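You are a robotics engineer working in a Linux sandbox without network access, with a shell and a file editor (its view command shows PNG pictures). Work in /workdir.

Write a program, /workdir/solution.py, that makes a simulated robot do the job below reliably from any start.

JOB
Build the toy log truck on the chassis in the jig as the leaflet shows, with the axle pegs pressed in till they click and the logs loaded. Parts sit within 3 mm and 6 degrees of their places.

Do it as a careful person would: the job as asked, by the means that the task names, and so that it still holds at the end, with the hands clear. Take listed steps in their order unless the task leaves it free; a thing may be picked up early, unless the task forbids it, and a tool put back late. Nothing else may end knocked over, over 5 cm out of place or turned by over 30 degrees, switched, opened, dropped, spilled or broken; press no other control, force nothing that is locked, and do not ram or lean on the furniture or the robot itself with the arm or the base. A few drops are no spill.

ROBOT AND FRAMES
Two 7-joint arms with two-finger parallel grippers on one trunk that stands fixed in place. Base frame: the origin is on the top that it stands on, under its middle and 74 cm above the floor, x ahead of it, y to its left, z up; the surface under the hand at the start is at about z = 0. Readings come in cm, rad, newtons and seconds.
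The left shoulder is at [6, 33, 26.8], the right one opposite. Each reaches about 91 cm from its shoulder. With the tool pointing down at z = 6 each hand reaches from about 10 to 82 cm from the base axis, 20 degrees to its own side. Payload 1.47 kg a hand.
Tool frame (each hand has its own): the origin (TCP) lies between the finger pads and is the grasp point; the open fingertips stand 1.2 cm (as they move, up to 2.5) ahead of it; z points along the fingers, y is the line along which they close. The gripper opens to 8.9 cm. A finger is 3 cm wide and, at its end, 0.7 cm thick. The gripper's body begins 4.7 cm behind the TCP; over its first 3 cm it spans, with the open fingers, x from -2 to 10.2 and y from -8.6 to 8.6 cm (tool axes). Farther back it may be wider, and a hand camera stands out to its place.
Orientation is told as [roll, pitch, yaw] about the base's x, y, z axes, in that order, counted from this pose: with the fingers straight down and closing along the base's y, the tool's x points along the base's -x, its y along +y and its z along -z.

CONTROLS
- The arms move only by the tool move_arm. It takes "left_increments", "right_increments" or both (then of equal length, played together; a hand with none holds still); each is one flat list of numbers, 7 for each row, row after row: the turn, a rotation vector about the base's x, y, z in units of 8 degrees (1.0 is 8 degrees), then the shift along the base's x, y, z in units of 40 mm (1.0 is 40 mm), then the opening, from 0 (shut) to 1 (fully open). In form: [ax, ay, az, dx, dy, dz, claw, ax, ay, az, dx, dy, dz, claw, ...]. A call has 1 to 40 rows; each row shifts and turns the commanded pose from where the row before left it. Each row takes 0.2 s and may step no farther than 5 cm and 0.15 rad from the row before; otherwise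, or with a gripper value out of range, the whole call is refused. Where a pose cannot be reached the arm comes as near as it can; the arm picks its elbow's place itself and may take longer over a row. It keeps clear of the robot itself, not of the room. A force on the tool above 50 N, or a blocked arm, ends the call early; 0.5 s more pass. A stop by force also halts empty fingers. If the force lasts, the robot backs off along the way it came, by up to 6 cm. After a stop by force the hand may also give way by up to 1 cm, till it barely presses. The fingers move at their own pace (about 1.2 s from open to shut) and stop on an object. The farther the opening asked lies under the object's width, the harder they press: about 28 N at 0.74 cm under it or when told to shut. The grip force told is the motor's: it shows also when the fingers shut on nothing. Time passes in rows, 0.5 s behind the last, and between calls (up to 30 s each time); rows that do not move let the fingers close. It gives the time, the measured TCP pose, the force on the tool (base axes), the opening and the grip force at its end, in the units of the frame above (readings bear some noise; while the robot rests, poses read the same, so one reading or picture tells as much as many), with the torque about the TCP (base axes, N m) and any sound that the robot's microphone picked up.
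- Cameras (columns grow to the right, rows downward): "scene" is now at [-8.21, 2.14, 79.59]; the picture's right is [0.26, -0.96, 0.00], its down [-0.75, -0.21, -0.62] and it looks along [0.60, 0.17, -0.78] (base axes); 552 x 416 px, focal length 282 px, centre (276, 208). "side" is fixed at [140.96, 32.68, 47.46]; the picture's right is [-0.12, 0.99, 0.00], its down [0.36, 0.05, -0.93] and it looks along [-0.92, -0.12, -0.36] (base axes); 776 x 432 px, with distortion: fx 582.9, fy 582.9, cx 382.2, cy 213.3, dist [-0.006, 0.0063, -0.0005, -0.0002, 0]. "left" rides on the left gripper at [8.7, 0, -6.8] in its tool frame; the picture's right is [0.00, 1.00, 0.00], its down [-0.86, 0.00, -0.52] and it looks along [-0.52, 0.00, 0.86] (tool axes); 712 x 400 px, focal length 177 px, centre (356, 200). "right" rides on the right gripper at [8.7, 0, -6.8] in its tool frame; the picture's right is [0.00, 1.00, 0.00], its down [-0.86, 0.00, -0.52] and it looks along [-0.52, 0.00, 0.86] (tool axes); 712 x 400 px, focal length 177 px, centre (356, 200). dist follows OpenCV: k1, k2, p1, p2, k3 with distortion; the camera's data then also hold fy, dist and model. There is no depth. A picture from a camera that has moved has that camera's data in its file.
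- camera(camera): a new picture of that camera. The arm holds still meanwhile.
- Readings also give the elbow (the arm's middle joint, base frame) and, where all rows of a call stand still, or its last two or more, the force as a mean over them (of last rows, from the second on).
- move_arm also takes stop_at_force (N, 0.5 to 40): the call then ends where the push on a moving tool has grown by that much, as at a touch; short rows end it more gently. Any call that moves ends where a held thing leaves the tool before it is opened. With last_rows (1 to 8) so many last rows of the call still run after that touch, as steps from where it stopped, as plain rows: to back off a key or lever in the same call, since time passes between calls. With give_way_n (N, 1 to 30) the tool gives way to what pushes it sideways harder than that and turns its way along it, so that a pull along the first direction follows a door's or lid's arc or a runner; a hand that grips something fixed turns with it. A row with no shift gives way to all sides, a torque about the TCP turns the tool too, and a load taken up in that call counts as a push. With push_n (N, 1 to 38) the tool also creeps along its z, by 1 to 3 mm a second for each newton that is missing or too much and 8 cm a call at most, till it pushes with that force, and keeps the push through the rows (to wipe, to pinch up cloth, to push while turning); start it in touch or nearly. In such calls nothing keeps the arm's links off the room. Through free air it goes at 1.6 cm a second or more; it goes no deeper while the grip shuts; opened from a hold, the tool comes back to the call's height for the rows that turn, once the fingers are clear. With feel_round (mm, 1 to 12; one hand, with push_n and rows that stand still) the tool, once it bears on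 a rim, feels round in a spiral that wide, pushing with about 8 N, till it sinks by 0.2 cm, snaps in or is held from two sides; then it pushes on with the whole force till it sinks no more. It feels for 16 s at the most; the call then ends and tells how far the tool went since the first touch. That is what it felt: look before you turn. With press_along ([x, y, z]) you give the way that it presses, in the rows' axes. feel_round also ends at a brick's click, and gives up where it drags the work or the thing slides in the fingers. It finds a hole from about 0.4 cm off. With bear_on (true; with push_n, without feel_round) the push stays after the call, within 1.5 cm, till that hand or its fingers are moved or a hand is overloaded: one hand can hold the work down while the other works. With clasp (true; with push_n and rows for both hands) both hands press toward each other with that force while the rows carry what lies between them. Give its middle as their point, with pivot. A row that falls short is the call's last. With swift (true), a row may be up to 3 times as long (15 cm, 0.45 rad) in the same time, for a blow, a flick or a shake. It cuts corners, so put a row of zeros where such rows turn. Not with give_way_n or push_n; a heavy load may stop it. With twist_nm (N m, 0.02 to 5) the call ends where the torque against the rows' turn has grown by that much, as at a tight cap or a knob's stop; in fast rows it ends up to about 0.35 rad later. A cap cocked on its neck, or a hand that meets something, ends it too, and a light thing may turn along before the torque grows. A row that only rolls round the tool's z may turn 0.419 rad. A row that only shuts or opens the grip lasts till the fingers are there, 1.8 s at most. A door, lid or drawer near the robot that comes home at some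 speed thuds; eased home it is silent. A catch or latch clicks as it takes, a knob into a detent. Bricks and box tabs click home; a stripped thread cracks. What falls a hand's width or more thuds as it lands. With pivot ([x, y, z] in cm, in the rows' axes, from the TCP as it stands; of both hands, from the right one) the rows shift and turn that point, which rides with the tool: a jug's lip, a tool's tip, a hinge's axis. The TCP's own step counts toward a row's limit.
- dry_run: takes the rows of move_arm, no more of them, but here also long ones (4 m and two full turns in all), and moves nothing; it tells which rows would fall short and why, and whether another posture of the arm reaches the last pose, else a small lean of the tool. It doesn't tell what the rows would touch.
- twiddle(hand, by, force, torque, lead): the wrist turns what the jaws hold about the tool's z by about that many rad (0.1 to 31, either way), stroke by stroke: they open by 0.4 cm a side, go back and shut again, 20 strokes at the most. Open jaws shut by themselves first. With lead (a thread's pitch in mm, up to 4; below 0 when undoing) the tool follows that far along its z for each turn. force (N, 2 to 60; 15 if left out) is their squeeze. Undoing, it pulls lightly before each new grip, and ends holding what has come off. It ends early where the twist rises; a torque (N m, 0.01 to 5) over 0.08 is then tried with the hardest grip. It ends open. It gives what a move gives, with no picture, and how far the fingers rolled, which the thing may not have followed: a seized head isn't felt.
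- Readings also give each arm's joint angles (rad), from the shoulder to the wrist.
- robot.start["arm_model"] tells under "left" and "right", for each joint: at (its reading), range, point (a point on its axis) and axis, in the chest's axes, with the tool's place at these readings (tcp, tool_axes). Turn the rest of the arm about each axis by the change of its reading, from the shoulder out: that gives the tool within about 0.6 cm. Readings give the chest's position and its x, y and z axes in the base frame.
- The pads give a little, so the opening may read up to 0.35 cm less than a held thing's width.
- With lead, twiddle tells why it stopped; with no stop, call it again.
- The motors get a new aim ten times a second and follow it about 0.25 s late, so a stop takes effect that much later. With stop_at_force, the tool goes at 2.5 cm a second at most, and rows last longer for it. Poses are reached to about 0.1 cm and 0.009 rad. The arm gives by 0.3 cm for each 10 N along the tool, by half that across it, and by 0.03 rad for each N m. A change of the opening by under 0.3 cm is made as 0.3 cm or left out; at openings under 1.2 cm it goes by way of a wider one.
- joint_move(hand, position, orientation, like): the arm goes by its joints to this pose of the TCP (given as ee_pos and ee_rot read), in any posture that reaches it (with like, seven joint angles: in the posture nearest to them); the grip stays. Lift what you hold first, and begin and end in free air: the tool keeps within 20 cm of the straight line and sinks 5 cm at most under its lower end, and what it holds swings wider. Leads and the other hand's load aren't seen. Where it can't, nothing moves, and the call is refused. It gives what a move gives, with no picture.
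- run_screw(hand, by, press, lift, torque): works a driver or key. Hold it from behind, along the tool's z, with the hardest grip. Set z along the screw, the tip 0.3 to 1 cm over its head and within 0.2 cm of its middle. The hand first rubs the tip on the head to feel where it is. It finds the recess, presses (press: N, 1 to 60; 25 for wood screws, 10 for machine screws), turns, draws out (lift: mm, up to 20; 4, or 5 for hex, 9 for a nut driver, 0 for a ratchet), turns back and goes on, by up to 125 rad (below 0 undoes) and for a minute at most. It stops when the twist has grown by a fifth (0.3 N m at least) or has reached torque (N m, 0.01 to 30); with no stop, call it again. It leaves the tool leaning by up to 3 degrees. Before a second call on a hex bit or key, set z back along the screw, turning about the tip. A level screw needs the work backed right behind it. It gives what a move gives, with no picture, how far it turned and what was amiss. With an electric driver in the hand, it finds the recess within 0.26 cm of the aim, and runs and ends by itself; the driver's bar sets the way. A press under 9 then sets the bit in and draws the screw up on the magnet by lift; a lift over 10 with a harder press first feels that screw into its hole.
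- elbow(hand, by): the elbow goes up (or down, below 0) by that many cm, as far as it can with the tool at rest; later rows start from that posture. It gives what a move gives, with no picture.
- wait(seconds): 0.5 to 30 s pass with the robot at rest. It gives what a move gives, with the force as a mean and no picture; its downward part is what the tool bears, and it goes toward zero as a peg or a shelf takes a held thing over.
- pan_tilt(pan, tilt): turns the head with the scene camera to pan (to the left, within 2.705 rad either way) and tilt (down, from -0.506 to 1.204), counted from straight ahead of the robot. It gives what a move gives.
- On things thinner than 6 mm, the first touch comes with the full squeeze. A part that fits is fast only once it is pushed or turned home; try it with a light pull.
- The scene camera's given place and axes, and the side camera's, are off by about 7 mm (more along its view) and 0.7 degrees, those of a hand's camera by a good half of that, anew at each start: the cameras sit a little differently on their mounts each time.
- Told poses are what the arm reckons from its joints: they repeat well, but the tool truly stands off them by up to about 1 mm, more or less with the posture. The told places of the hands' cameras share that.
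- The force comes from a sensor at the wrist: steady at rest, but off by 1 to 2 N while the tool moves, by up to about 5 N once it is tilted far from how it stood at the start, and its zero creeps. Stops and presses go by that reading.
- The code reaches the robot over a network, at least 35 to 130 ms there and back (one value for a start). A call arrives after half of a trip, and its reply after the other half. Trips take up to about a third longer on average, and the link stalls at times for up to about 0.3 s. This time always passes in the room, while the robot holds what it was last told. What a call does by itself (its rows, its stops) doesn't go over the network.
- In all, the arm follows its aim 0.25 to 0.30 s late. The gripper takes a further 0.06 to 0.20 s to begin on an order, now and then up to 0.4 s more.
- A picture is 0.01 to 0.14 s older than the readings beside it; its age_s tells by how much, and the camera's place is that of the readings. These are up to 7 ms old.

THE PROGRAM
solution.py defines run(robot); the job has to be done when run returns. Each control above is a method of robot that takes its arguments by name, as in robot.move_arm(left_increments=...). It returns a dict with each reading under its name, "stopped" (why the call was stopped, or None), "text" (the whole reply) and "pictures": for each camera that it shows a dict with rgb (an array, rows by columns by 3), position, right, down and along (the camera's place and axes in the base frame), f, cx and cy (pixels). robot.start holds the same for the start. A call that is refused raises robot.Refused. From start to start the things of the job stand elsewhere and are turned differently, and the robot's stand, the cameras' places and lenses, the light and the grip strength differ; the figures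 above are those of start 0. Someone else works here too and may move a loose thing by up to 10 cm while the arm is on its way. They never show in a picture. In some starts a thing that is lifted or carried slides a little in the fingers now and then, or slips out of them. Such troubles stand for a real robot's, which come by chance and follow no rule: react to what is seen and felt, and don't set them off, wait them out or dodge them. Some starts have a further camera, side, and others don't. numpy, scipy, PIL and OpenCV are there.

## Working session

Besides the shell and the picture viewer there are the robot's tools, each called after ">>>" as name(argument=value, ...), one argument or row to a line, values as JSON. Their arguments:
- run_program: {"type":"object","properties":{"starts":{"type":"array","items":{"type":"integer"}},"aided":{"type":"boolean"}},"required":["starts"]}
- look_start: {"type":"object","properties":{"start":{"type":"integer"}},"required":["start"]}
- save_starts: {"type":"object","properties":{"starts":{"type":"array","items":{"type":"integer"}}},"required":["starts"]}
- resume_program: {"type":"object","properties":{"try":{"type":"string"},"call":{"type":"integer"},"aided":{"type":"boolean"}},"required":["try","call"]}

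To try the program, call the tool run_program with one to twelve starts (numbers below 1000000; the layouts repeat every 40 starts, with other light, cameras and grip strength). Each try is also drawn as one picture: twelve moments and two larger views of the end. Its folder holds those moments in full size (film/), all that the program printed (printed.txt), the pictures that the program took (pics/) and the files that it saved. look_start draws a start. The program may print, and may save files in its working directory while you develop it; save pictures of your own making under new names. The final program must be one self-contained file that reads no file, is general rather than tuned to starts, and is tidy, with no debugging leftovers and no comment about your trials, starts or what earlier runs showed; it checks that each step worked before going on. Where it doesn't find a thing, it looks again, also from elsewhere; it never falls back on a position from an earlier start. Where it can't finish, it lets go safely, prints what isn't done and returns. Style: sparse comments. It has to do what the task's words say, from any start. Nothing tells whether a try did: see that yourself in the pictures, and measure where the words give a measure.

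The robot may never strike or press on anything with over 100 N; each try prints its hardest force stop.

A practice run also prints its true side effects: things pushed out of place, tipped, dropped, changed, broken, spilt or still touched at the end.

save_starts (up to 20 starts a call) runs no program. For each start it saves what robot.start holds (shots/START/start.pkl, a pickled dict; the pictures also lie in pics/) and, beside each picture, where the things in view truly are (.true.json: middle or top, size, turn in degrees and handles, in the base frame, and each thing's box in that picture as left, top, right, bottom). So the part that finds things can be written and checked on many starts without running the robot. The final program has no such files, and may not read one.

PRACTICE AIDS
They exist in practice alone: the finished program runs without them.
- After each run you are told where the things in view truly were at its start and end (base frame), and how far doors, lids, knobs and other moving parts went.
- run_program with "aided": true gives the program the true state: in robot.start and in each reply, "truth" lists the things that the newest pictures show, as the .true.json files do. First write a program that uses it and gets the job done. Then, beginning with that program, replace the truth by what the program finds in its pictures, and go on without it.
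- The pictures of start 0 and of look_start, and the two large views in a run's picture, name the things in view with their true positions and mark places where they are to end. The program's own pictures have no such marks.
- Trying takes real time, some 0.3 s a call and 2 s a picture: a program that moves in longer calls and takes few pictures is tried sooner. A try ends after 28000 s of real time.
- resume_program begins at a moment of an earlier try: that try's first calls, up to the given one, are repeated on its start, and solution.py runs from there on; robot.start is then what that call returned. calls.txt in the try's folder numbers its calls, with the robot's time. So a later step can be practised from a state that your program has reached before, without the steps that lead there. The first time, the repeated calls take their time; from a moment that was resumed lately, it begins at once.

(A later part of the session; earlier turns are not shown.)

```bash
cd /workdir; ls; wc -l dev/*.py
```

```text
dev
mk.sh
pics
runs
shots
solution.py
start0
tmp
   79 dev/a_geom.py
  136 dev/b_model.py
  204 dev/c_vision.py
  142 dev/d_find.py
  126 dev/e_arm.py
   34 dev/exp0.py
  170 dev/f_plan.py
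  275 dev/g_cell.py
  438 dev/h_job.py
   45 dev/kin0.py
   59 dev/z_cab.py
   57 dev/z_debug.py
   69 dev/z_drop.py
   60 dev/z_exp.py
 1894 total
```

```bash
cd /workdir; cat dev/a_geom.py dev/b_model.py
```

```text
import collections
import contextlib
import functools
import itertools

import cv2
import numpy as np
from scipy.ndimage import gaussian_filter
from scipy.optimize import least_squares
from scipy.spatial.transform import Rotation

X, Y, Z = np.eye(3)
inv = np.linalg.inv
norm = np.linalg.norm


# ---------------------------------------------------------------- poses (4 x 4, cm)

def unit(v):
    v = np.asarray(v, float)
    return v / np.maximum(norm(v, axis=-1, keepdims=True), 1e-12)


def dot(a, b):
    return (a * b).sum(-1)


def square_to(axis, v):
    """The direction of what is left of v across an axis."""
    return unit(v - axis * dot(axis, v)[..., None])


def rot(vector):
    return Rotation.from_rotvec(vector).as_matrix()


def rotvec(matrix):
    return Rotation.from_matrix(matrix[:3, :3]).as_rotvec()


def pose(place=(0, 0, 0), turn=np.eye(3)):
    T = np.eye(4)
    T[:3, :3], T[:3, 3] = turn, place
    return T


def about(axis, degrees):
    return rot(np.radians(degrees) * np.asarray(axis, float))


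def apply(T, points):
    return np.asarray(points, float) @ T[:3, :3].T + T[:3, 3]


def shifted(T, by):
    return pose(T[:3, 3] + by, T[:3, :3])


def nudged(T, step):
    return pose(T[:3, 3] + step[:3], rot(step[3:6]) @ T[:3, :3])


def offset(T, origin):
    return np.r_[T[:3, 3] - origin[:3, 3], rotvec(T[:3, :3] @ origin[:3, :3].T)]


def turn_onto(a, b):
    axis = np.cross(a, b)
    return rot(unit(axis) * np.arctan2(norm(axis), np.dot(a, b)))


def angle(a, b):
    return np.degrees(np.arccos(np.clip(dot(unit(a), unit(b)), -1, 1)))


def hand_axes(heading, lean=0.0):
    """Tool axes with the camera toward `heading` and the fingers leaning that way by `lean`."""
    return about(Z, heading) @ about(Y, -lean) @ np.diag([1.0, -1.0, -1.0])


# ---------------------------------------------------------------- shapes of the kit

PAINT = {'table': (165, 168, 178), 'floor': (118, 102, 78), 'board': (78, 102, 130), 'jig': (112, 140, 168),
         'chassis': (205, 138, 100), 'hole': (28, 18, 14), 'wheel': (92, 66, 54),
         'peg': (222, 210, 188), 'stake': (182, 76, 56), 'log': (186, 160, 128),
         'cab': (208, 190, 160), 'finger': (30, 30, 32), 'hand': (190, 190, 195)}
PAINTS = list(PAINT)


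def box(paint, xs, ys, zs):
    low, high = np.sort([xs, ys, zs], axis=1).T
    return [(False, pose((low + high) / 2), (high - low) / 2, PAINTS.index(paint))]


def turned(paint, outline, at=np.eye(4)):
    """A turned part along z; the outline is a list of (height, radius)."""
    return [(True, at @ pose(Z * (z0 + z1) / 2), np.array([r0, r1, (z1 - z0) / 2]), PAINTS.index(paint))
            for (z0, r0), (z1, r1) in zip(outline, outline[1:]) if z1 > z0]


def spot(paint, radius, place, facing):
    return turned(paint, [(-0.01, radius), (0.01, radius)], along(place, facing))


def along(place, axis):
    axis = unit(axis)
    return pose(place, turn_onto(Z, axis) if axis[2] > -0.999 else about(X, 180))


def placed(shape, T):
    return [(round_, T @ own, size, paint) for round_, own, size, paint in shape]


def cradle(x, y):
    shape = []
    for s in SIDES:
        shape += box('jig', (x + s * 1.4, x + s * 2.15), (y - 0.7, y + 0.7), (BOARD, 1.82))
        shape += box('jig', (x - 1.2, x + 1.2), (y + s * 0.75, y + s * 1.2), (BOARD, 1.87))
    return shape


def chassis():
    shape = box('chassis', (-10.5, 10.5), (-3.8, 3.8), (3.0, DECK))
    shape += box('chassis', (-10.0, 0.0), (-0.14, 0.14), (DECK, DECK + 0.68))
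    for x in (4.2, 8.2):
        shape += turned('peg', [(DECK, 0.33), (6.38, 0.33), (6.55, 0.18)], pose((x, 0, 0)))
    for x, s in itertools.product((-9, -1), SIDES):
        shape += spot('hole', 0.395, (x, 3 * s, DECK), Z)
    return shape


def landmarks():
    shape = chassis() + box('board', (-19.5, 14.47), (-34.97, 34.97), (0, BOARD))
    return shape + box('jig', (-7.0, 1.5), (-32.48, -23.98), (BOARD, 2.7))


def fittings():
    shape = []
    for s in SIDES:
        shape += box('jig', (-3.2, 3.2), (3.82 * s, 4.36 * s), (BOARD, 3.55))
        shape += box('jig', (10.52 * s, 11.4 * s), (-2.0, 2.0), (BOARD, 3.55))
        for x in (6.5, 11.5):
            shape += box('jig', (x - 0.85, x + 0.85), (15.8 * s, 18.6 * s), (BOARD, 3.18))
        for x, y in ((AXLES[0], 4.6), (AXLES[1], 4.6), (-8, 18), (0, 18)):
            shape += cradle(x, y * s)
    return shape


def cab_shape():
    shape = box('cab', (-3.9, 3.9), (-2.5, 2.5), (0, 2.6)) + box('cab', (-3.9, 0.3), (-2.5, 2.5), (2.6, 5.8))
    for s in SIDES:
        shape += spot('hole', 1.09, (-1.8, 2.5 * s, 4.0), Y) + spot('stake', 0.52, (3.9, 1.4 * s, 1.5), X)
    return shape


# The jig's frame: origin on the bench under the chassis's middle, x toward the cab's end.
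BOARD, DECK, AXLE, BENCH_EDGE = 1.4, 5.2, 3.9, 21.4
SIDES, AXLES = (-1, 1), (-6.2, 6.6)
LANDMARKS, FITTINGS = landmarks(), fittings()
JIG = LANDMARKS + FITTINGS

# Round parts have their axis along z; a peg's and a stake's origin is at its shoulder.
SHAPES = {
    'wheel': turned('wheel', [(-0.7, 2.29), (-0.5, 2.49), (0.5, 2.49), (0.7, 2.29)])
    + spot('hole', 0.37, 0.7 * Z, Z) + spot('hole', 0.37, -0.7 * Z, Z),
    'peg': turned('peg', [(-3.4, 0.18), (-3.23, 0.335), (0, 0.335), (0, 0.73), (0.87, 0.73), (1.1, 0.5)]),
    'stake': turned('stake', [(-1.1, 0.18), (-0.93, 0.335), (0, 0.335), (0, 0.59), (4.03, 0.59), (4.3, 0.4)]),
    'log': turned('log', [(-5.7, 0.97), (-5.57, 1.09), (5.57, 1.09), (5.7, 0.97)]),
    'cab': cab_shape()}
BULK = {'wheel': 0.8, 'peg': 0.4, 'stake': 0.45, 'log': 0.8, 'cab': 1.5}
PLAY = {'wheel': 0.3, 'peg': 0.3, 'stake': 0.3, 'log': 0.5, 'cab': 0.3}
HOLDERS = {
    'wheel': [along((x, 18 * s, AXLE), s * Y) for s in SIDES for x in (-8, 0)],
    'peg': [along((x, 19 * s, 3.21), s * Y) for s in SIDES for x in (6.5, 11.5)],
    'stake': [pose((x, y, 2.7)) for y in (-25.5, -31) for x in (0, -5.5)],
    'log': [along((x, y, 2.5), X) for x, y in ((-6.95, 25.4), (-6.95, 30.9), (7.52, 28.4))]}
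STEPS = ([('wheel', along((AXLES[axle], 4.6 * s, AXLE), s * Y)) for axle, s in ((1, -1), (1, 1), (0, 1), (0, -1))]
         + [('peg', along((x, 5.35 * s, AXLE), s * Y)) for s in SIDES for x in AXLES]
         + [('cab', pose((6.2, 0, DECK)))]
         + [('stake', pose((x, 3 * s, DECK))) for s in SIDES[::-1] for x in (-1, -9)]
         + [('log', along((-5, y, z), X)) for y, z in ((-1.27, 6.3), (1.27, 6.3), (0, 8.1))])


def near(kind, a, b, distance, degrees):
    """Whether two poses of a part agree so closely, apart from turns that don't show."""
    tilt = np.degrees(norm(offset(a, b)[3:])) if kind == 'cab' else angle(a[:3, 2], b[:3, 2])
    if kind in ('wheel', 'log'):
        tilt = min(tilt, 180 - tilt)
    return norm((a - b)[:3, 3]) < distance and tilt < degrees


def in_holder(kind, T):
    return any(near(kind, T, holder, 0.4, 5) for holder in HOLDERS.get(kind, []))


def finger_reach(width):
    """How far the fingertips stand ahead of the TCP at this opening."""
    return np.sqrt(5.5 ** 2 - (width / 2 - 0.9) ** 2) - 3.0


def gripper(width):
    tip = finger_reach(width)
    shape = box('hand', (-2.0, 2.0), (-4.5, 4.5), (-7.7, -4.7))
    for s in SIDES:
        for wide, inner, outer, back, front in ((1.5, 0, 0.7, 4.2, 0), (1.5, 0.7, 1.3, 4.2, 2.0),
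                                                (1.7, 0.3, 2.0, 5.5, 3.7), (1.7, 1.0, 3.4, 7.0, 5.2),
                                                (1.7, 2.0, 4.2, 10.5, 6.6)):
            shape += box('finger', (-wide, wide), s * (width / 2 + np.array([inner, outer])),
                         (tip - back, tip - front))
    return shape


WRIST = (box('hand', (-3.8, 3.8), (-5.2, 5.2), (-15, -7.7)) + box('hand', (-4.5, 4.5), (-4.5, 4.5), (-29, -15))
         + box('hand', (6.0, 10.2), (-2.3, 2.3), (-10, -5.2)))
```

```bash
cd /workdir; cat dev/h_job.py
```

```text
# ---------------------------------------------------------------- handling parts

# How far before its release a part can first touch something, and the push (N) that seats it.
LEAD = {'wheel': 0.5, 'peg': 2.1, 'cab': 1.4, 'stake': 1.15, 'log': 2.4}
PUSH = {'wheel': 3, 'peg': 7, 'cab': 7, 'stake': 7, 'log': 2}
# A peg is let go with its tip in the chassis, and then pressed home from behind.
PEG_STANDS_OUT = 1.3
SPOTS_AT_HAND = [(0, -11.5), (0, 11.5), (-15, -10), (-15, 10), (-8, -11.5), (-8, 11.5), (8, 11.2), (-15, 20),
                 (11.3, 10.5), (-16, -18)]
SPOTS_ASIDE = [(-15.5, 0), (-14.5, -29.5), (9, -29.5), (-16, -11.5), (-16, 11.5)]
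Plan = collections.namedtuple('Plan', 'cost approach grip width pinch room end options')


def standing_out(T, goal):
    """How far a peg that is in line with its hole stands out of it."""
    x, y, out = apply(inv(goal), T[:3, 3])
    return out if np.hypot(x, y) < 0.9 and angle(T[:3, 2], goal[:3, 2]) < 25 and -0.5 < out < 3.6 else np.inf


def release_poses(kind, goal):
    if kind == 'log':
        return [(shifted(goal, h * Z), 3 * h) for h in (0.1, 0.4, 0.7, 1.0, 1.3, 1.6)]
    return [(shifted(goal, PEG_STANDS_OUT * goal[:3, 2]) if kind == 'peg' else goal, 0)]


def aims(kind):
    """Shifts of the aim to try one after another."""
    if kind in ('wheel', 'log'):
        return [0.08 * n * Y for n in (0, -1, 1, -2, 2, -3, 3, -4, 4)]
    axis, first = (Y, -Z) if kind == 'peg' else (Z, -Y)
    rings = (0, [0]), (0.13, (0, 180, 60, 240, 120, 300)), (0.26, range(0, 1080, 108))
    return [radius * about(axis, turn) @ first for radius, turns in rings for turn in turns]


def resting_poses(kind, spot):
    """Poses in which a part can be left on a spot of the board, with their costs."""
    turns = {'cab': [(np.eye(3), 0), (about(Y, -90), 8), (about(X, 90), 8), (about(X, -90), 8)],
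             'wheel': [(np.eye(3), 0)]}.get(kind, [(about(Y, 90), 0)])
    options = []
    yaws = {'wheel': [0], 'log': range(0, 180, 45), 'stake': range(0, 360, 30)}.get(kind, range(0, 360, 45))
    for (turn, cost), yaw in itertools.product(turns, yaws):
        T = pose((*spot, BOARD), about(Z, yaw) @ turn)
        points = apply(pose(turn=T[:3, :3]), part_points(kind))
        T = shifted(T, -(points.min(0) + points.max(0)) / 2 * (1, 1, 0) - points[:, 2].min() * Z)
        options.append((T, cost + (yaw % 180 != 0) * (kind == 'cab')))
    return options


class Hand(Cell):
    """Takes parts and puts them in."""

    def __init__(self, robot):
        super().__init__(robot)
        self.doubt, self.dice = 0.0, np.random.default_rng(0)

    def station(self, part, options, room, lying=None):
        held, widths, _, _ = grips(part.kind)
        return Station(self.arm, part.kind, options, held, widths, self.obstacles(part), room, lying)

    def plan(self, part, options, room=ROOM_TO_TAKE):
        """The best way to move a part to one of some poses. With room to turn, the shutting fingers turn it first."""
        held, widths, pinches, costs = grips(part.kind)
        pivot = pose(apply(part.pose, PINCHES[part.kind][0][0]))
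        starts = [(pivot @ pose(turn=about(Z, turn)) @ inv(pivot) @ part.pose, abs(turn) / 10 + 4 * (room == LEAST_ROOM))
                  for turn in ((-30, -15, 15, 30) if room == ROOM_TO_TURN else (0,))]
        taking, leaving = self.station(part, starts, room, part.pose), self.station(part, options, ROOM_TO_LEAVE)
        found = cheapest([taking, leaving], costs + self.doubt * self.dice.random(len(costs)))
        if found:
            cost, g, (first, last) = found
            approach = inv(part.pose) @ taking.poses[first] @ held[g]
            return Plan(cost, approach, held[g], widths[g], pinches[g], room, leaving.poses[last], options)

    def replan(self, options):
        """The best of some poses for the held part, as it now sits in the fingers."""
        station = Station(self.arm, self.load.kind, options, inv(self.held)[None], np.array([self.arm.width]),
                          self.obstacles(), ROOM_TO_LEAVE)
        found = cheapest([station], np.zeros(1))
        if not found:
            raise Setback(f'the {self.load.kind} sits badly in the fingers')
        return station.poses[found[2][0]]

    def plan_to_leave(self, part, stops):
        """As `plan`, for a move that need not be exact."""
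        lifted = [(shifted(T, 0.6 * Z), cost + 2.4) for T, cost in stops if part.kind != 'cab' and not in_holder(part.kind, T)]
        rooms = ROOM_TO_TAKE, ROOM_TO_TURN if part.kind == 'cab' else LEAST_ROOM
        plans = [self.plan(part, stops + lifted, room) for room in rooms if stops]
        return min(filter(None, plans), key=lambda plan: plan.cost, default=None)

    def rests(self, part, spots):
        """The resting poses on some spots in which a part is clear of everything."""
        room = Room([s for s in self.obstacles(part) if PAINTS[s[3]] != 'board'])
        gaps = [(T, cost, room.gaps(apply(T, part_points(part.kind)), 2.5, False).min())
                for spot in spots for T, cost in resting_poses(part.kind, spot)]
        return [(T, cost + 2.5 - gap) for T, cost, gap in gaps if gap > 0.7]

    def detour(self, part, options):
        """The best move to a stop, on the board or in a holder, from which the part gets on more easily."""
        kind, costs = part.kind, grips(part.kind)[3]
        holders = [(T, 0) for T in HOLDERS.get(kind, []) if kind in ('wheel', 'stake') and not self.taken(kind, T)]
        leaving = self.station(part, options + [(T, 5) for T, _ in holders], ROOM_TO_LEAVE)
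        stops, least = [], np.inf
        for T, cost in holders + self.rests(part, SPOTS_AT_HAND):
            taking = self.station(part, [(T, 0)], ROOM_TO_TAKE)
            found = cheapest([taking, leaving], costs, 400, np.inf if kind == 'cab' else least + 4)
            if found:
                stops.append((T, cost + 2 * found[0] + 3))
                least = least if in_holder(kind, T) else min(least, found[0])
        return self.plan_to_leave(part, stops)

    def take(self, part, plan):
        arm, kind, start = self.arm, part.kind, part.pose
        arm.opening = min(plan.width + plan.room, FULL_WIDTH)
        tool = start @ plan.approach
        self.travel(shifted(tool, 4.5 * way_out(tool)))
        view = self.look()
        seen, support = self.see(part, start, [view], belief(0.15, 3))
        self.note('pick', part, seen, start, support, view)
        if support < 0.42 or not near(kind, seen, start, 0.4, 7):
            part.lose()
            raise Setback(f'the {kind} is not where it was')
        if part.astray or kind == 'log':
            start = self.see(part, start, [view], belief(0.06, 1) if part.astray else belief((0.01, 0.01, 0.2), 0.2, start))[0]
        tool = start @ plan.approach
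        if not self.go([shifted(tool, 2 * way_out(tool)), tool], touch=10) and norm((arm.pose - tool)[:3, 3]) > 0.25:
            raise Setback(f'the fingers met something at the {kind}')
        arm.settle(tool, 0.1, 1)
        if norm((arm.pose - tool)[:3, 3]) > 0.5:
            arm.longest = min(arm.longest, max(arm.strain(tool)[0] - 0.005, 0.95))
            raise Setback(f'the hand does not get to the {kind}')
        arm.grip(plan.width - 0.9)
        self.width, self.askew = plan.width, 2.8 * (plan.room == ROOM_TO_TURN)
        if not self.holding():
            part.lose()
            raise Setback(f'the fingers did not get hold of the {kind}')
        # The pads centre the part between them and leave it as it lay in their plane.
        self.held = nudged(np.eye(4), offset(inv(arm.pose) @ tool, np.eye(4)) * (1, 0, 1, 0, 1, 0)) @ inv(plan.grip)
        self.load, self.pinch, part.step = part, plan.pinch, None
        if self.askew:
            view, turn = self.look(), offset(arm.pose @ self.held, start)
            fits = [self.see(part, nudged(start, share * turn), [view], belief((0.6, 0.6, 0.15), (3, 3, 6)), (8, 5, 3, 1.5))
                    for share in (0, 0.33, 0.67, 1)]
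            self.held = inv(view.tool) @ max(fits, key=lambda fit: fit[1])[0]
            for T, support in fits: self.note('askew', part, T, start, support, view)

    def way_off(self, part):
        """The shift that frees a part from where it was taken."""
        for kind, goal in STEPS:
            if kind == part.kind == 'peg' and np.isfinite(standing_out(part.pose, goal)):
                return (4.2 - standing_out(part.pose, goal)) * goal[:3, 2]
        return (LEAD[part.kind] + 1.0) * Z

    def check_load(self):
        """Looks how the part sits in the fingers, and tells whether it has slid there."""
        view, part = self.look(), self.load
        T, up = view.tool @ self.held, way_out(view.tool)
        pinch = pose(apply(T, self.pinch), np.column_stack([np.cross(view.tool[:3, 1], up), view.tool[:3, 1], up]))
        shape, scenes = placed(SHAPES[part.kind], inv(pinch) @ T), [(view, JIG + self.scenery(view, part))]
        best, support = fit(shape, pinch, scenes, belief((0.04, 0.05, 0.1), (0.5, 2, 0.5), pinch), (4, 2, 1.5), 1.5, True)
        self.note('held', part, best @ inv(pinch) @ T, T, support, view)
        loose, most = belief((0.08, 0.03, 0.5), (0.5, 12, 0.5), pinch), max(support + 0.12, 0.55)
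        for drop, pitch in itertools.product((0, 0.5, 1), (0, -10, 10, -22, 22)) if support < 0.75 else [(0, 0)]:
            seen, support = fit(shape, pinch, scenes, loose, (6, 3, 1.5), 1.5, True, pinch @ pose(-drop * Z, about(Y, pitch)))
            support -= 0.03 * drop + 0.002 * abs(pitch)
            if support > most:
                best, most = seen, support
        best = best @ inv(pinch) @ T
        self.held = inv(view.tool) @ best
        slid = not near(part.kind, best, T, 0.25, 3.5)
        if slid:
            self.note('SLID', part, best, T, most, view)
        return slid

    def creep(self, tool, back, unloaded, limit):
        """Pushes on in short steps till the pose, a click or the force limit, and tells what is left.

        On a level way the hand keeps in line; going down it follows what guides it sideways.
        """
        arm, eased = self.arm, 0
        for _ in range(30):
            error, force = offset(tool, arm.pose)[:3], arm.force - unloaded
            left, push = -error @ back, force @ back
            guided = back[2] > 0.5 and norm(force[:2]) > 2.5 and eased < 6
            self.note('creep', self.load, arm.pose, tool, push, None)
            if left < 0.05 or push > limit and not guided or arm.clicked:
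                break
            aside = 0.03 * (force - push * back) * guided if back[2] > 0.5 else 0.7 * (error + left * back)
            step = 0 if push > limit else 0.15 if push > limit - 5 else 0.25
            eased += push > limit
            self.go([shifted(arm.target, np.clip(aside, -0.15, 0.15) - step * back)])
        return left

    def put(self, part, end, options):
        """Carries the held part over and seats it, trying round the aim where it does not go in."""
        arm, kind, lead = self.arm, part.kind, LEAD[part.kind]
        back = end[:3, 2] if kind == 'peg' else Z
        apart = {'wheel': 0.8, 'log': -0.1}.get(kind, 0) * np.sign(round(end[1, 3], 1)) * Y
        self.travel(shifted(end, (lead + 1.3) * back + apart) @ inv(self.held), self.way_off(part))
        clear, tries = lead + 0.25, aims(kind)
        for _ in aims(kind):
            if self.check_load():
                if clear < lead:
                    self.go([shifted(arm.target, 2.5 * back)], 0.4)
                end, clear, tries = self.replan(options), lead + 0.25, aims(kind)
                self.travel(shifted(end, (lead + 1.3) * back + apart) @ inv(self.held))
                self.check_load()
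            tool = shifted(end, tries.pop(0) + apart * (kind == 'log')) @ inv(self.held)
            before = shifted(tool, clear * back)
            self.go([before])
            arm.settle(before, 0.2 if kind == 'log' else np.where(np.abs(back) > 0.5, 0.2, 0.06))
            unloaded, beyond = arm.force, 0.15 * (kind not in ('peg', 'log'))
            self.go([shifted(arm.target, -(clear + beyond) * back)], 0.25, touch=min(PUSH[kind] + 2, 5))
            left = self.creep(shifted(tool, -2 * beyond * back), back, unloaded, PUSH[kind]) - 2 * beyond
            self.note('insert', part, arm.pose @ self.held, end, left, None)
            if left < (0.9 if kind == 'log' else 0.27):
                return self.let_go(arm.pose @ self.held)
            clear = min(left + 0.45, lead + 0.25) if kind == 'peg' else lead + 0.25
            self.go([shifted(tool, (clear if clear < lead else lead + 0.8) * back)], 0.5)
        self.go([shifted(tool, (lead + 1.3) * back)], 0.4)
        raise Setback(f'the {kind} does not go in')

    def let_go(self, T):
        arm = self.arm
        self.go([shifted(arm.target, np.clip((arm.pose - arm.target)[:3, 3], -0.5, 0.5) * (norm(arm.force) > 2.5))])
        arm.grip(max(self.width, arm.width) + ROOM_TO_LEAVE)
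        self.load.pose, self.load = T, None
        self.go([shifted(arm.target, s * way_out(arm.target)) for s in (1, 5)])

    def press(self, part, goal):
        """Pushes a started peg home with the side of the shut fingers."""
        arm, out = self.arm, goal[:3, 2]
        tool = pose(goal[:3, 3] + 2.6 * out + (finger_reach(0) - 1.3) * Z, hand_axes(-90))
        arm.grip(0)
        above = shifted(tool, 2.6 * out + 4 * Z)
        if norm((above - arm.target)[:3, 3]) > 8:
            self.travel(above)
        self.go(arm.between(arm.target, above) + [shifted(tool, 2.6 * out)], touch=10)
        unloaded = arm.force
        self.go([shifted(tool, (PEG_STANDS_OUT + 0.1) * out)], 0.3, touch=5)
        left = self.creep(shifted(tool, (PEG_STANDS_OUT + 0.1) * out), out, unloaded, 8)
        for _ in range(4 if left < 0.3 else 0):
            left = self.creep(shifted(tool, -0.6 * out), out, unloaded, 15)
            part.locked = arm.clicked
            if part.locked or left < 0.5:
                break
            self.go([shifted(arm.target, -0.15 * out)])
        if part.locked:
            self.go([shifted(arm.target, -0.15 * out)])
        self.note('pressed', part, arm.pose, tool, part.locked, None)
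        self.go([shifted(arm.pose, 0.6 * out)], 0.5)
        self.go([shifted(arm.target, 0.5 * out + 5 * Z)])
        arm.grip(4.0)
        if part.locked:
            part.pose = goal
        else:
            part.lose()
            raise Setback('the peg did not click')

    def seat(self, part, plan, goal):
        """Puts a part in at a goal, presses it home if it is a peg, and looks whether it sits there."""
        if plan:
            self.take(part, plan)
            self.put(part, plan.end, plan.options)
        if part.kind == 'peg':
            self.press(part, goal)
        part.pose = goal
        if not self.is_there(part, [self.look()]):
            part.lose()
            raise Setback(f'the {part.kind} does not sit in its place')

    def park(self, part, plan):
        if not plan:
            raise Setback(f'there is no way to take the {part.kind}')
        for T in HOLDERS.get(part.kind, []):
            if near(part.kind, plan.end, T, 0.1, 1):
                return self.seat(part, plan._replace(options=[(T, 0)]), T)
        self.take(part, plan)
        end = self.replan(plan.options) if self.askew else plan.end
        self.set_down(end @ inv(self.held), self.way_off(part))
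        part.pose, support = self.see(part, part.pose, self.look_at(part.middle), belief(0.4, 5), (8, 4, 2, 1.5))
        self.note('aside', part, part.pose, end, support, None)
        if support < 0.62:
            part.lose()
            raise Setback(f'the {part.kind} did not stay where it was put')

    def put_aside(self, other, part, options):
        """Moves a part to where it leaves room for another one's move."""
        lying = other.pose
        plans = [self.plan_to_leave(other, self.rests(other, [spot])) for spot in SPOTS_ASIDE
                 if norm(other.middle[:2] - spot) > 2]
        best, least = None, np.inf
        for plan in sorted(filter(None, plans), key=lambda plan: plan.cost):
            if plan.cost < least:
                other.pose = plan.end
                after = self.plan(part, options)
                other.pose, cost = lying, plan.cost + (after.cost if after else 99)
                if cost < least:
                    best, least = plan, cost
        self.park(other, best)

    def set_down(self, tool, rise=None):
        self.travel(shifted(tool, 1.5 * Z), rise)
        self.go([shifted(tool, -0.3 * Z)], 0.3, touch=4)
        self.let_go(self.arm.pose @ self.held)

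    def unload(self):
        """Lays down whatever is in the hand, as it is held, on a free spot of the board."""
        part, tool = self.load, self.arm.target
        points = apply(tool @ self.held, part_points(part.kind))
        lowest = min(points[:, 2].min(), apply(tool, hand_points(self.width)[0][0])[:, 2].min())
        room = Room(self.part_solids())
        spot = max(SPOTS_AT_HAND[:2], key=lambda spot: room.gaps(np.array([[*spot, 3.0]]), 5.0, False)[0])
        self.set_down(shifted(tool, [*spot - points.mean(0)[:2], BOARD - lowest]))
        part.lose()


# ---------------------------------------------------------------- the job

ATTEMPTS = 6
# Costs of a plan: one that is taken at once, and one above which things are rather moved first.
EASY, AWKWARD = 6, 14


class Job(Hand):
    def missing(self):
        done = {part.step for part in self.parts}
        return [step for step in range(len(STEPS)) if step not in done]

    def in_the_way(self, part, goal, within):
        kind = part.kind
        shapes = [placed(SHAPES[kind], T) for T in (part.pose, goal, shifted(goal, 5 * goal[:3, 2] * (kind == 'peg')))]
        room = Room(sum(shapes, []))
        return [other for other in self.parts if other is not part and other.astray
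                and room.gaps(apply(other.pose, part_points(other.kind)), within, False).min() < within]

    def prepare(self, part, goal, options):
        """A plan to put a part in, after moving its neighbours or itself where that makes it easier."""
        plan = self.plan(part, options)
        for other in self.in_the_way(part, goal, 7.0):
            if not plan or plan.cost > AWKWARD:
                self.put_aside(other, part, options)
                plan = self.plan(part, options)
        for _ in range(3):
            detour = (not plan or plan.cost > AWKWARD) and self.detour(part, options)
            if not detour or plan and 2 * plan.cost < detour.cost:
                break
            self.park(part, detour)
            plan = self.plan(part, options)
        if not plan:
            raise Setback(f'there is no way to put the {part.kind} in')
        return plan

    def choose(self, kind, goal, options):
        """The nearest part of a kind that is easy to put in, else the nearest one."""
        spare = sorted((p for p in self.parts if p.kind == kind and p.step is None and p.pose is not None),
                       key=lambda p: norm((p.pose - goal)[:3, 3]))
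        if not spare:
            raise Setback(f'no {kind} is to be found')
        for part in spare if len(spare) > 1 and norm((spare[0].pose - goal)[:3, 3]) > 3.6 else []:
            plan = self.plan(part, options)
            if plan and plan.cost < (EASY if kind == 'log' else AWKWARD):
                return part
        return min(spare, key=lambda p: kind == 'wheel' and abs(p.pose[2, 2]) > 0.7 and p.pose[2, 3] < DECK)

    def do(self, step):
        kind, goal = STEPS[step]
        options = release_poses(kind, goal)
        part = self.choose(kind, goal, options)
        for other in self.in_the_way(part, goal, 3.0):
            self.put_aside(other, part, options)
        started = kind == 'peg' and standing_out(part.pose, goal) < PEG_STANDS_OUT + 0.35
        self.seat(part, None if started else self.prepare(part, goal, options), goal)
        part.step = step

    def clear_hand(self):
        arm = self.arm
        if self.load and self.holding():
            self.unload()
        if self.load:
            self.load.lose()
        self.load = None
        if arm.squeeze > 5:
            arm.grip(arm.width + ROOM_TO_LEAVE)
        if arm.pose[2, 3] < 15:
            arm.move([shifted(arm.target, 3 * way_out(arm.target))], 1.0)
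            arm.move([shifted(arm.target, max(16 - arm.pose[2, 3], 0) * Z)])
        arm.opening = FULL_WIDTH

    def take_stock(self, views):
        """Checks that every part is where it is thought to be, and finds those that are not."""
        for part in self.parts:
            if part.pose is not None and not self.is_there(part, views):
                part.lose()
        for part in self.parts:
            if part.pose is None and part.searches < 3 and self.find(part, views) and part.kind != 'peg':
                for step in self.missing():
                    if STEPS[step][0] == part.kind and near(part.kind, part.pose, STEPS[step][1], PLAY[part.kind], 6):
                        part.pose, part.step = STEPS[step][1], step

    def fresh_pictures(self):
        return [self.robot.camera(camera=name)['pictures'][name] for name in ('scene', 'left', 'right')]

    def build(self):
        """Works through the steps, and takes stock after each setback and at the end."""
        setbacks, pictures = {}, [self.robot.start['pictures'][name] for name in ('scene', 'left', 'right')]
        self.park_other_arm()
        sure = False
        while not sure or self.missing():
            step = (self.missing() + [len(STEPS)])[0]
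            try:
                if not sure:
                    self.clear_hand()
                    pictures, given = None, pictures
                    self.take_stock(self.overview() if self.surveyed else self.survey(given or self.fresh_pictures()))
                    sure = True
                else:
                    self.doubt = 0.7 * setbacks.get(step, 0)
                    self.do(step)
                    sure = bool(self.missing())
            except (Setback, self.robot.Refused) as trouble:
                print(f'Setback: {trouble}')
                self.note('SETBACK ' + str(trouble), None, None, None, 0, None)
                sure, setbacks[step] = False, setbacks.get(step, 0) + 1
                if setbacks[step] >= ATTEMPTS:
                    return

    def finish(self):
        for _ in range(2):
            try:
                self.clear_hand()
                self.arm.move([shifted(self.arm.target, max(25 - self.arm.pose[2, 3], 0) * Z)])
                break
            except (Setback, self.robot.Refused) as trouble:
                print(f'Setback: {trouble}')
        missing = [STEPS[step][0] for step in self.missing()]
        print('Not in place: ' + ', '.join(f'{missing.count(kind)} x {kind}' for kind in SHAPES if kind in missing)
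              if missing else 'The truck is built.')
```

```bash
cd /workdir; cat dev/e_arm.py dev/f_plan.py
```

```text
# ---------------------------------------------------------------- the arm

DOWN = np.diag([-1.0, 1.0, -1.0])
FULL_WIDTH = 8.88


class Setback(Exception):
    """A step went wrong in a way that a new attempt may mend."""


class Arm:
    """One arm. Its poses are given in `frame`, which is the jig's once that is known."""

    def __init__(self, robot, hand):
        start, model = robot.start, robot.start['arm_model'][hand]
        joints = np.array(model['point'])
        wrist = np.array(model['tool_axes']) @ (model['tcp'] - joints[5])
        self.robot, self.hand, self.frame = robot, hand, np.eye(4)
        self.shoulder = start['chest position'] + joints[1] @ np.array(start['chest axes'])
        self.upper, self.fore = norm(joints[3] - joints[1]), norm(joints[5] - joints[3])
        self.kink = np.radians(angle(model['axis'][4], joints[3] - joints[5]))
        self.crank, self.length, self.longest = norm(wrist[:2]), wrist[2], 0.985
        self.read(start)
        self.aim, self.opening = self.told, FULL_WIDTH
        self.camera = inv(self.told) @ View(start['pictures'][hand]).eye

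    def read(self, reply):
        def own(name):
            return reply[f'{self.hand}_{name}']
        self.told = pose(own('ee_pos'), Rotation.from_euler('xyz', own('ee_rot')).as_matrix() @ DOWN)
        self.force = np.array(own('force')) @ self.frame[:3, :3]
        self.width, self.squeeze, self.joints = own('width'), own('grasp_force'), own('joint angles')
        self.stopped = reply['stopped']
        self.clicked = any(sound in str(reply.get('heard')) for sound in ('snap', 'click'))
        if self.stopped:
            self.aim = self.told

    @property
    def pose(self):
        return inv(self.frame) @ self.told

    @property
    def target(self):
        return inv(self.frame) @ self.aim

    def posture(self, place, axis):
        """With the elbow up: the arm's stretch, the wrist's bend, and the tool's x when the wrist isn't twisted."""
        to = place - self.length * axis - apply(inv(self.frame), self.shoulder)
        level = unit(to * (1, 1, 0))
        reach = norm(to - self.crank * square_to(axis, to), axis=-1)
        ahead = unit(to - self.crank * square_to(axis, level))
        up = square_to(ahead, Z)
        cosine = (self.fore ** 2 + reach ** 2 - self.upper ** 2) / (2 * self.fore * reach)
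        dip = self.kink + np.arccos(np.clip(cosine, -1, 1))
        forearm = ahead * np.cos(dip)[..., None] - up * np.sin(dip)[..., None]
        bend = np.arctan2(-dot(axis, up), dot(axis, ahead)) - dip + 0.3 * np.abs(dot(axis, np.cross(up, ahead)))
        return reach / (self.upper + self.fore), bend, square_to(axis, forearm + 0.25 * level)

    def strain(self, T):
        stretch, bend, straight = self.posture(T[..., :3, 3], T[..., :3, 2])
        return stretch, bend, np.arctan2(-dot(straight, T[..., :3, 1]), dot(straight, T[..., :3, 0]))

    def crooked(self, by):
        """Whether the upper arm has rolled by so much, or the wrist has turned over."""
        return abs(self.joints[2]) > by or abs(self.joints[4]) > 2 or self.joints[5] < 0

    def between(self, a, b):
        """Poses from a to b along which the wrist keeps off its end stops."""
        first, last = self.strain(a)[2], self.strain(b)[2]
        turn = abs(last - first) + np.radians(angle(a[:3, 2], b[:3, 2]))
        count = int(max(norm(b[:3, 3] - a[:3, 3]) / 3.8, turn / 0.13)) + 1
        path = []
        for s in np.arange(1, count + 1) / count:
            place, axis = a[:3, 3] + s * (b - a)[:3, 3], unit(a[:3, 2] + s * (b - a)[:3, 2])
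            x = rot(axis * (first + s * (last - first))) @ self.posture(place, axis)[2]
            path.append(pose(place, np.column_stack([x, np.cross(axis, x), axis])))
        return path

    def rows(self, path, pace):
        rows, here = [], self.aim
        for T in path:
            step = offset(self.frame @ T, here)
            if rows and norm(step) < 1e-3:
                continue
            count = int(max(norm(step[:3]) / pace, norm(step[3:]) / min(0.145, pace / 8))) + 1
            rows += [[*step[3:] / count / np.radians(8), *step[:3] / count / 4, self.opening / FULL_WIDTH]] * count
            here = self.frame @ T
        return np.array(rows), here

    def play(self, rows, **options):
        for first in range(0, len(rows), 40):
            increments = {f'{self.hand}_increments': np.ravel(rows[first:first + 40]).tolist()}
            self.read(self.robot.move_arm(**increments, **options))
            if self.stopped:
                return False
        return True

    def move(self, path, pace=4.0, touch=None):
        """Follows the poses; tells whether it got to the end without a stop."""
        rows, self.aim = self.rows(path, pace)
        return self.play(rows, **({'stop_at_force': touch} if touch else {}))

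    def grip(self, opening):
        self.opening = float(np.clip(opening, 0, FULL_WIDTH))
        self.play(np.array([[0, 0, 0, 0, 0, 0, self.opening / FULL_WIDTH]]))

    def settle(self, T, within, turns=2):
        """Moves the aim till the measured place is that of T, within so much along each axis."""
        for _ in range(turns):
            error = offset(T, self.pose)[:3]
            if (np.abs(error) < within).all():
                break
            self.move([shifted(self.target, np.clip(0.8 * error, -0.3, 0.3))])

    def swing(self, T):
        """Goes by the joints to a pose, with the elbow up."""
        aim = self.frame @ T
        x, y, _ = aim[:3, 3] - self.length * aim[:3, 2] - self.shoulder
        turn = Rotation.from_matrix(aim[:3, :3] @ DOWN).as_euler('xyz')
        like = np.array([-np.arctan2(y, x), 0, 0, 1.5, 0, 1.5, -self.strain(T)[2]])
        reply = self.robot.joint_move(hand=self.hand, position=aim[:3, 3].tolist(), orientation=turn.tolist(),
                                      like=like.tolist())
        self.aim = aim
        self.read(reply)


# ---------------------------------------------------------------- planning

# Where a part may be pinched: point, closing direction, width, and how little that is liked.
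PINCHES = {'wheel': [((0, 0, 0), Y, 4.98, 0), ((1.7, 0, 0), Z, 1.4, 7)],
           'peg': [((0, 0, 0.45), Y, 1.46, 0), ((0, 0, -1.7), Y, 0.67, 5), ((0, 0, -1.15), Z, 4.5, 7)],
           'stake': [((0, 0, 3.1), Y, 1.18, 0), ((0, 0, 2.0), Y, 1.18, 1), ((0, 0, 0.8), Y, 1.18, 4),
                     ((0, 0, 1.6), Z, 5.4, 7)],
           'log': [((0, 0, s), Y, 2.18, abs(s) + 0.5 * s * s * (abs(s) > 2)) for s in (0, -1.5, 1.5, -3.2, 3.2)],
           'cab': [((-1.3, 0, 3.2), Y, 5.0, 0), ((-1.8, 0, 4.4), Y, 5.0, 0.5), ((1.5, 0, 1.5), Y, 5.0, 1.5),
                   ((-1.8, 0, 4.3), X, 4.2, 0.7), ((0, 0, 1.4), X, 7.8, 3),
                   ((-3.0, 0, 4.6), Y, 5.0, 3), ((-0.6, 0, 4.6), Y, 5.0, 2), ((2.9, 0, 1.7), Y, 5.0, 4),
                   ((-1.8, 1.5, 4.7), X, 4.2, 2.5), ((-1.8, -1.5, 4.7), X, 4.2, 2.5)]}
ROOM_TO_TAKE, ROOM_TO_TURN, ROOM_TO_LEAVE, LEAST_ROOM = 1.6, 3.8, 0.8, 0.6


def surface(solids, spacing):
    points = []
    for round_, T, size, _ in solids:
        def spread(half):
            return np.linspace(-half, half, int(2 * half / spacing) + 2)
        if round_:
            turns = np.linspace(0, 2 * np.pi, int(7 * size[:2].max() / spacing) + 6, endpoint=False)
            own = [(r * np.cos(a), r * np.sin(a), z) for z in spread(size[2]) for a in turns
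                   for r in [np.interp(z, (-size[2], size[2]), size[:2])]]
        else:
            own = np.array(list(itertools.product(*map(spread, size))))
            own = own[(np.abs(own) > size - 1e-6).any(1)]
        points.append(apply(T, own))
    return np.vstack(points)


@functools.lru_cache(None)
def hand_points(width):
    """Groups of points on the hand, fingertips first, each with the room that it needs."""
    shape = gripper(width)
    tips = [s for s in shape if s[2][0] < 1.6]
    return [(surface(tips, 0.45), 0.08), (surface([s for s in shape if s[2][0] > 1.6], 1.1), 0.4),
            (surface(WRIST, 1.8), 1.0)]


@functools.lru_cache(None)
def part_points(kind):
    return surface(SHAPES[kind], 0.8)


class Room:
    """Solids to keep clear of."""

    def __init__(self, solids):
        self.round = np.array([s[0] for s in solids])
        self.turn, self.centre = np.array([s[1][:3, :3] for s in solids]), np.array([s[1][:3, 3] for s in solids])
        self.size = np.array([[*[size[:2].max()] * 2, size[2]] if round_ else size for round_, _, size, _ in solids])
        self.span = (np.abs(self.turn) @ self.size[..., None])[..., 0]

    def gaps(self, points, limit=2.5, bench=True):
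        near = ((self.centre + self.span + limit > points.min(0))
                & (self.centre - self.span - limit < points.max(0))).all(1)
        gaps = np.minimum(points[:, 2], limit) if bench else np.full(len(points), float(limit))
        for round_, turn, centre, size in zip(self.round[near], self.turn[near], self.centre[near], self.size[near]):
            x, y, z = np.abs(turn.T @ (points - centre).T)
            out = (np.hypot(x, y) - size[0], z - size[2]) if round_ else (x - size[0], y - size[1], z - size[2])
            gaps = np.minimum(gaps, np.sqrt(sum(np.maximum(o, 0) ** 2 for o in out)) + np.minimum(np.max(out, 0), 0))
        return gaps

    def spare(self, groups, path, enough=0.3):
        """The least room left over when groups of points go through some poses."""
        least = enough
        for points, need in groups:
            for T in path:
                least = min(least, self.gaps(apply(T, points), need + enough).min() - need)
                if least < 0:
                    return least
        return least


@functools.lru_cache(None)
def grips(kind):
    """Tool poses in the part's frame, with their widths, pinched points and costs."""
    found, deepest = [], 0.9 if kind == 'log' else 1.15
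    for (point, closing, width, cost), pitch, side, across, depth in itertools.product(
            PINCHES[kind], range(0, 360 if kind == 'cab' else 181, 15), SIDES,
            (0, -0.6, 0.6, -0.95, 0.95, -1.2, 1.2), (0.35, 0.45, 0.75, deepest)):
        if closing[2] and pitch or depth < 0.4 and width > 0.8 and not closing[2]:
            continue
        y, z = side * closing, -X if closing[2] else about(closing, pitch) @ -Z
        x = np.cross(y, z)
        G = pose(point - across * x - (finger_reach(width) - depth) * z, np.column_stack([x, y, z]))
        shallow = 15 * (deepest - depth) if kind == 'log' else 2 * (deepest - depth) ** 2
        found.append((G, width, point, cost + across ** 2 + shallow))
    return tuple(map(np.array, zip(*found)))


def alike(kind, T):
    """Poses in which a part looks as it does at T."""
    if kind == 'cab':
        return [T]
    axis = T[:3, 2]
    x = square_to(axis, Z if abs(axis[2]) < 0.9 else X)
    T = pose(T[:3, 3], np.column_stack([x, np.cross(axis, x), axis]))
    flips = (0, 180) if kind in ('wheel', 'log') else (0,)
    return [T @ pose(turn=about(X, flip) @ about(Z, roll)) for flip in flips for roll in range(0, 360, 15)]


def way_out(tool):
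    """Upward, between the planes of the finger pads."""
    return square_to(tool[:3, 1], Z)


def awkwardness(arm, tools):
    stretch, bend, twist = arm.strain(tools)
    lean = np.degrees(np.arccos(np.clip(-tools[..., 2, 2], -1, 1)))
    roll = np.degrees(np.arcsin(np.abs(tools[..., 2, 1]).clip(0, 1)))
    strains = (lean / 30, roll / 25, np.abs(twist) / 2, (stretch - 0.9) / 0.04, (0.32 - stretch) / 0.06,
               (0.4 - bend) / 0.2)
    possible = (lean < 68) & (roll < 40) & (np.abs(twist) < 2.7) & (bend > 0) & (stretch > 0.215) & (stretch < arm.longest)
    return np.where(possible, sum(np.maximum(s, 0) ** 2 for s in strains), np.inf)


class Station:
    """The tool poses that the grips lead to at the poses where a part is taken or left."""

    def __init__(self, arm, kind, options, held, widths, solids, room, lying=None):
        self.kind, self.held, self.widths, self.room, self.lying = kind, held, widths, room, lying
        self.poses, extra = map(np.array, zip(*[(S, cost) for T, cost in options for S in alike(kind, T)]))
        self.others = Room(solids)
        self.cost = np.full((len(held), len(self.poses)), np.inf, np.float32)
        self.checked = np.zeros(self.cost.shape, bool)
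        corners = [np.column_stack([np.full(len(held), x), side * (widths / 2 + 0.7), finger_reach(widths)])
                   for x, side in itertools.product((-1.5, 1.5), SIDES)]
        for batch in np.array_split(np.arange(len(self.poses)), len(self.poses) // 50 + 1):
            g, k = np.nonzero(held[:, :3, 2] @ self.poses[batch, 2, :3].T < -0.35)
            k = batch[k]
            for corner in corners:
                if len(g):
                    tips = np.einsum('nij,nj->ni', held[:, :3, :3], corner) + held[:, :3, 3]
                    tips = np.einsum('nij,nj->ni', self.poses[k, :3, :3], tips[g]) + self.poses[k, :3, 3]
                    clear = self.others.gaps(tips, 0.1) > 0.08
                    g, k = g[clear], k[clear]
            self.cost[g, k] = awkwardness(arm, self.poses[k] @ held[g]) + extra[k]

    def check(self, g, k):
        tool, width = self.poses[k] @ self.held[g], self.widths[g]
        wide = hand_points(min(width + self.room, FULL_WIDTH))
        path = [shifted(tool, s * way_out(tool)) for s in (0, 0.8, 2, 4)]
        spare = self.others.spare(hand_points(width)[:1], path[:1])
        if spare >= 0:
            spare = min(spare, self.others.spare(wide, path))
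        own = placed(SHAPES[self.kind], self.poses[k] if self.lying is None else self.lying)
        if spare >= 0 and len(self.held) > 1 and Room(own).spare(wide, path[:3], 0.0) < 0:
            spare = -1
        self.checked[g, k] = True
        self.cost[g, k] += np.inf if spare < 0 else 5 * (0.3 - spare)


def cheapest(stations, costs, patience=2500, limit=np.inf):
    """The least cost of a grip that is clear at all stations, that grip, and the pose chosen at each."""
    total = costs + sum(s.cost.min(1) for s in stations)
    for _ in range(patience):
        g = total.argmin()
        if total[g] >= limit:
            break
        chosen = [s.cost[g].argmin() for s in stations]
        open_ = [(s, k) for s, k in zip(stations, chosen) if not s.checked[g, k]]
        if not open_:
            return total[g], g, chosen
        open_[-1][0].check(g, open_[-1][1])
        total[g] = costs[g] + sum(s.cost[g].min() for s in stations)
    return None
```

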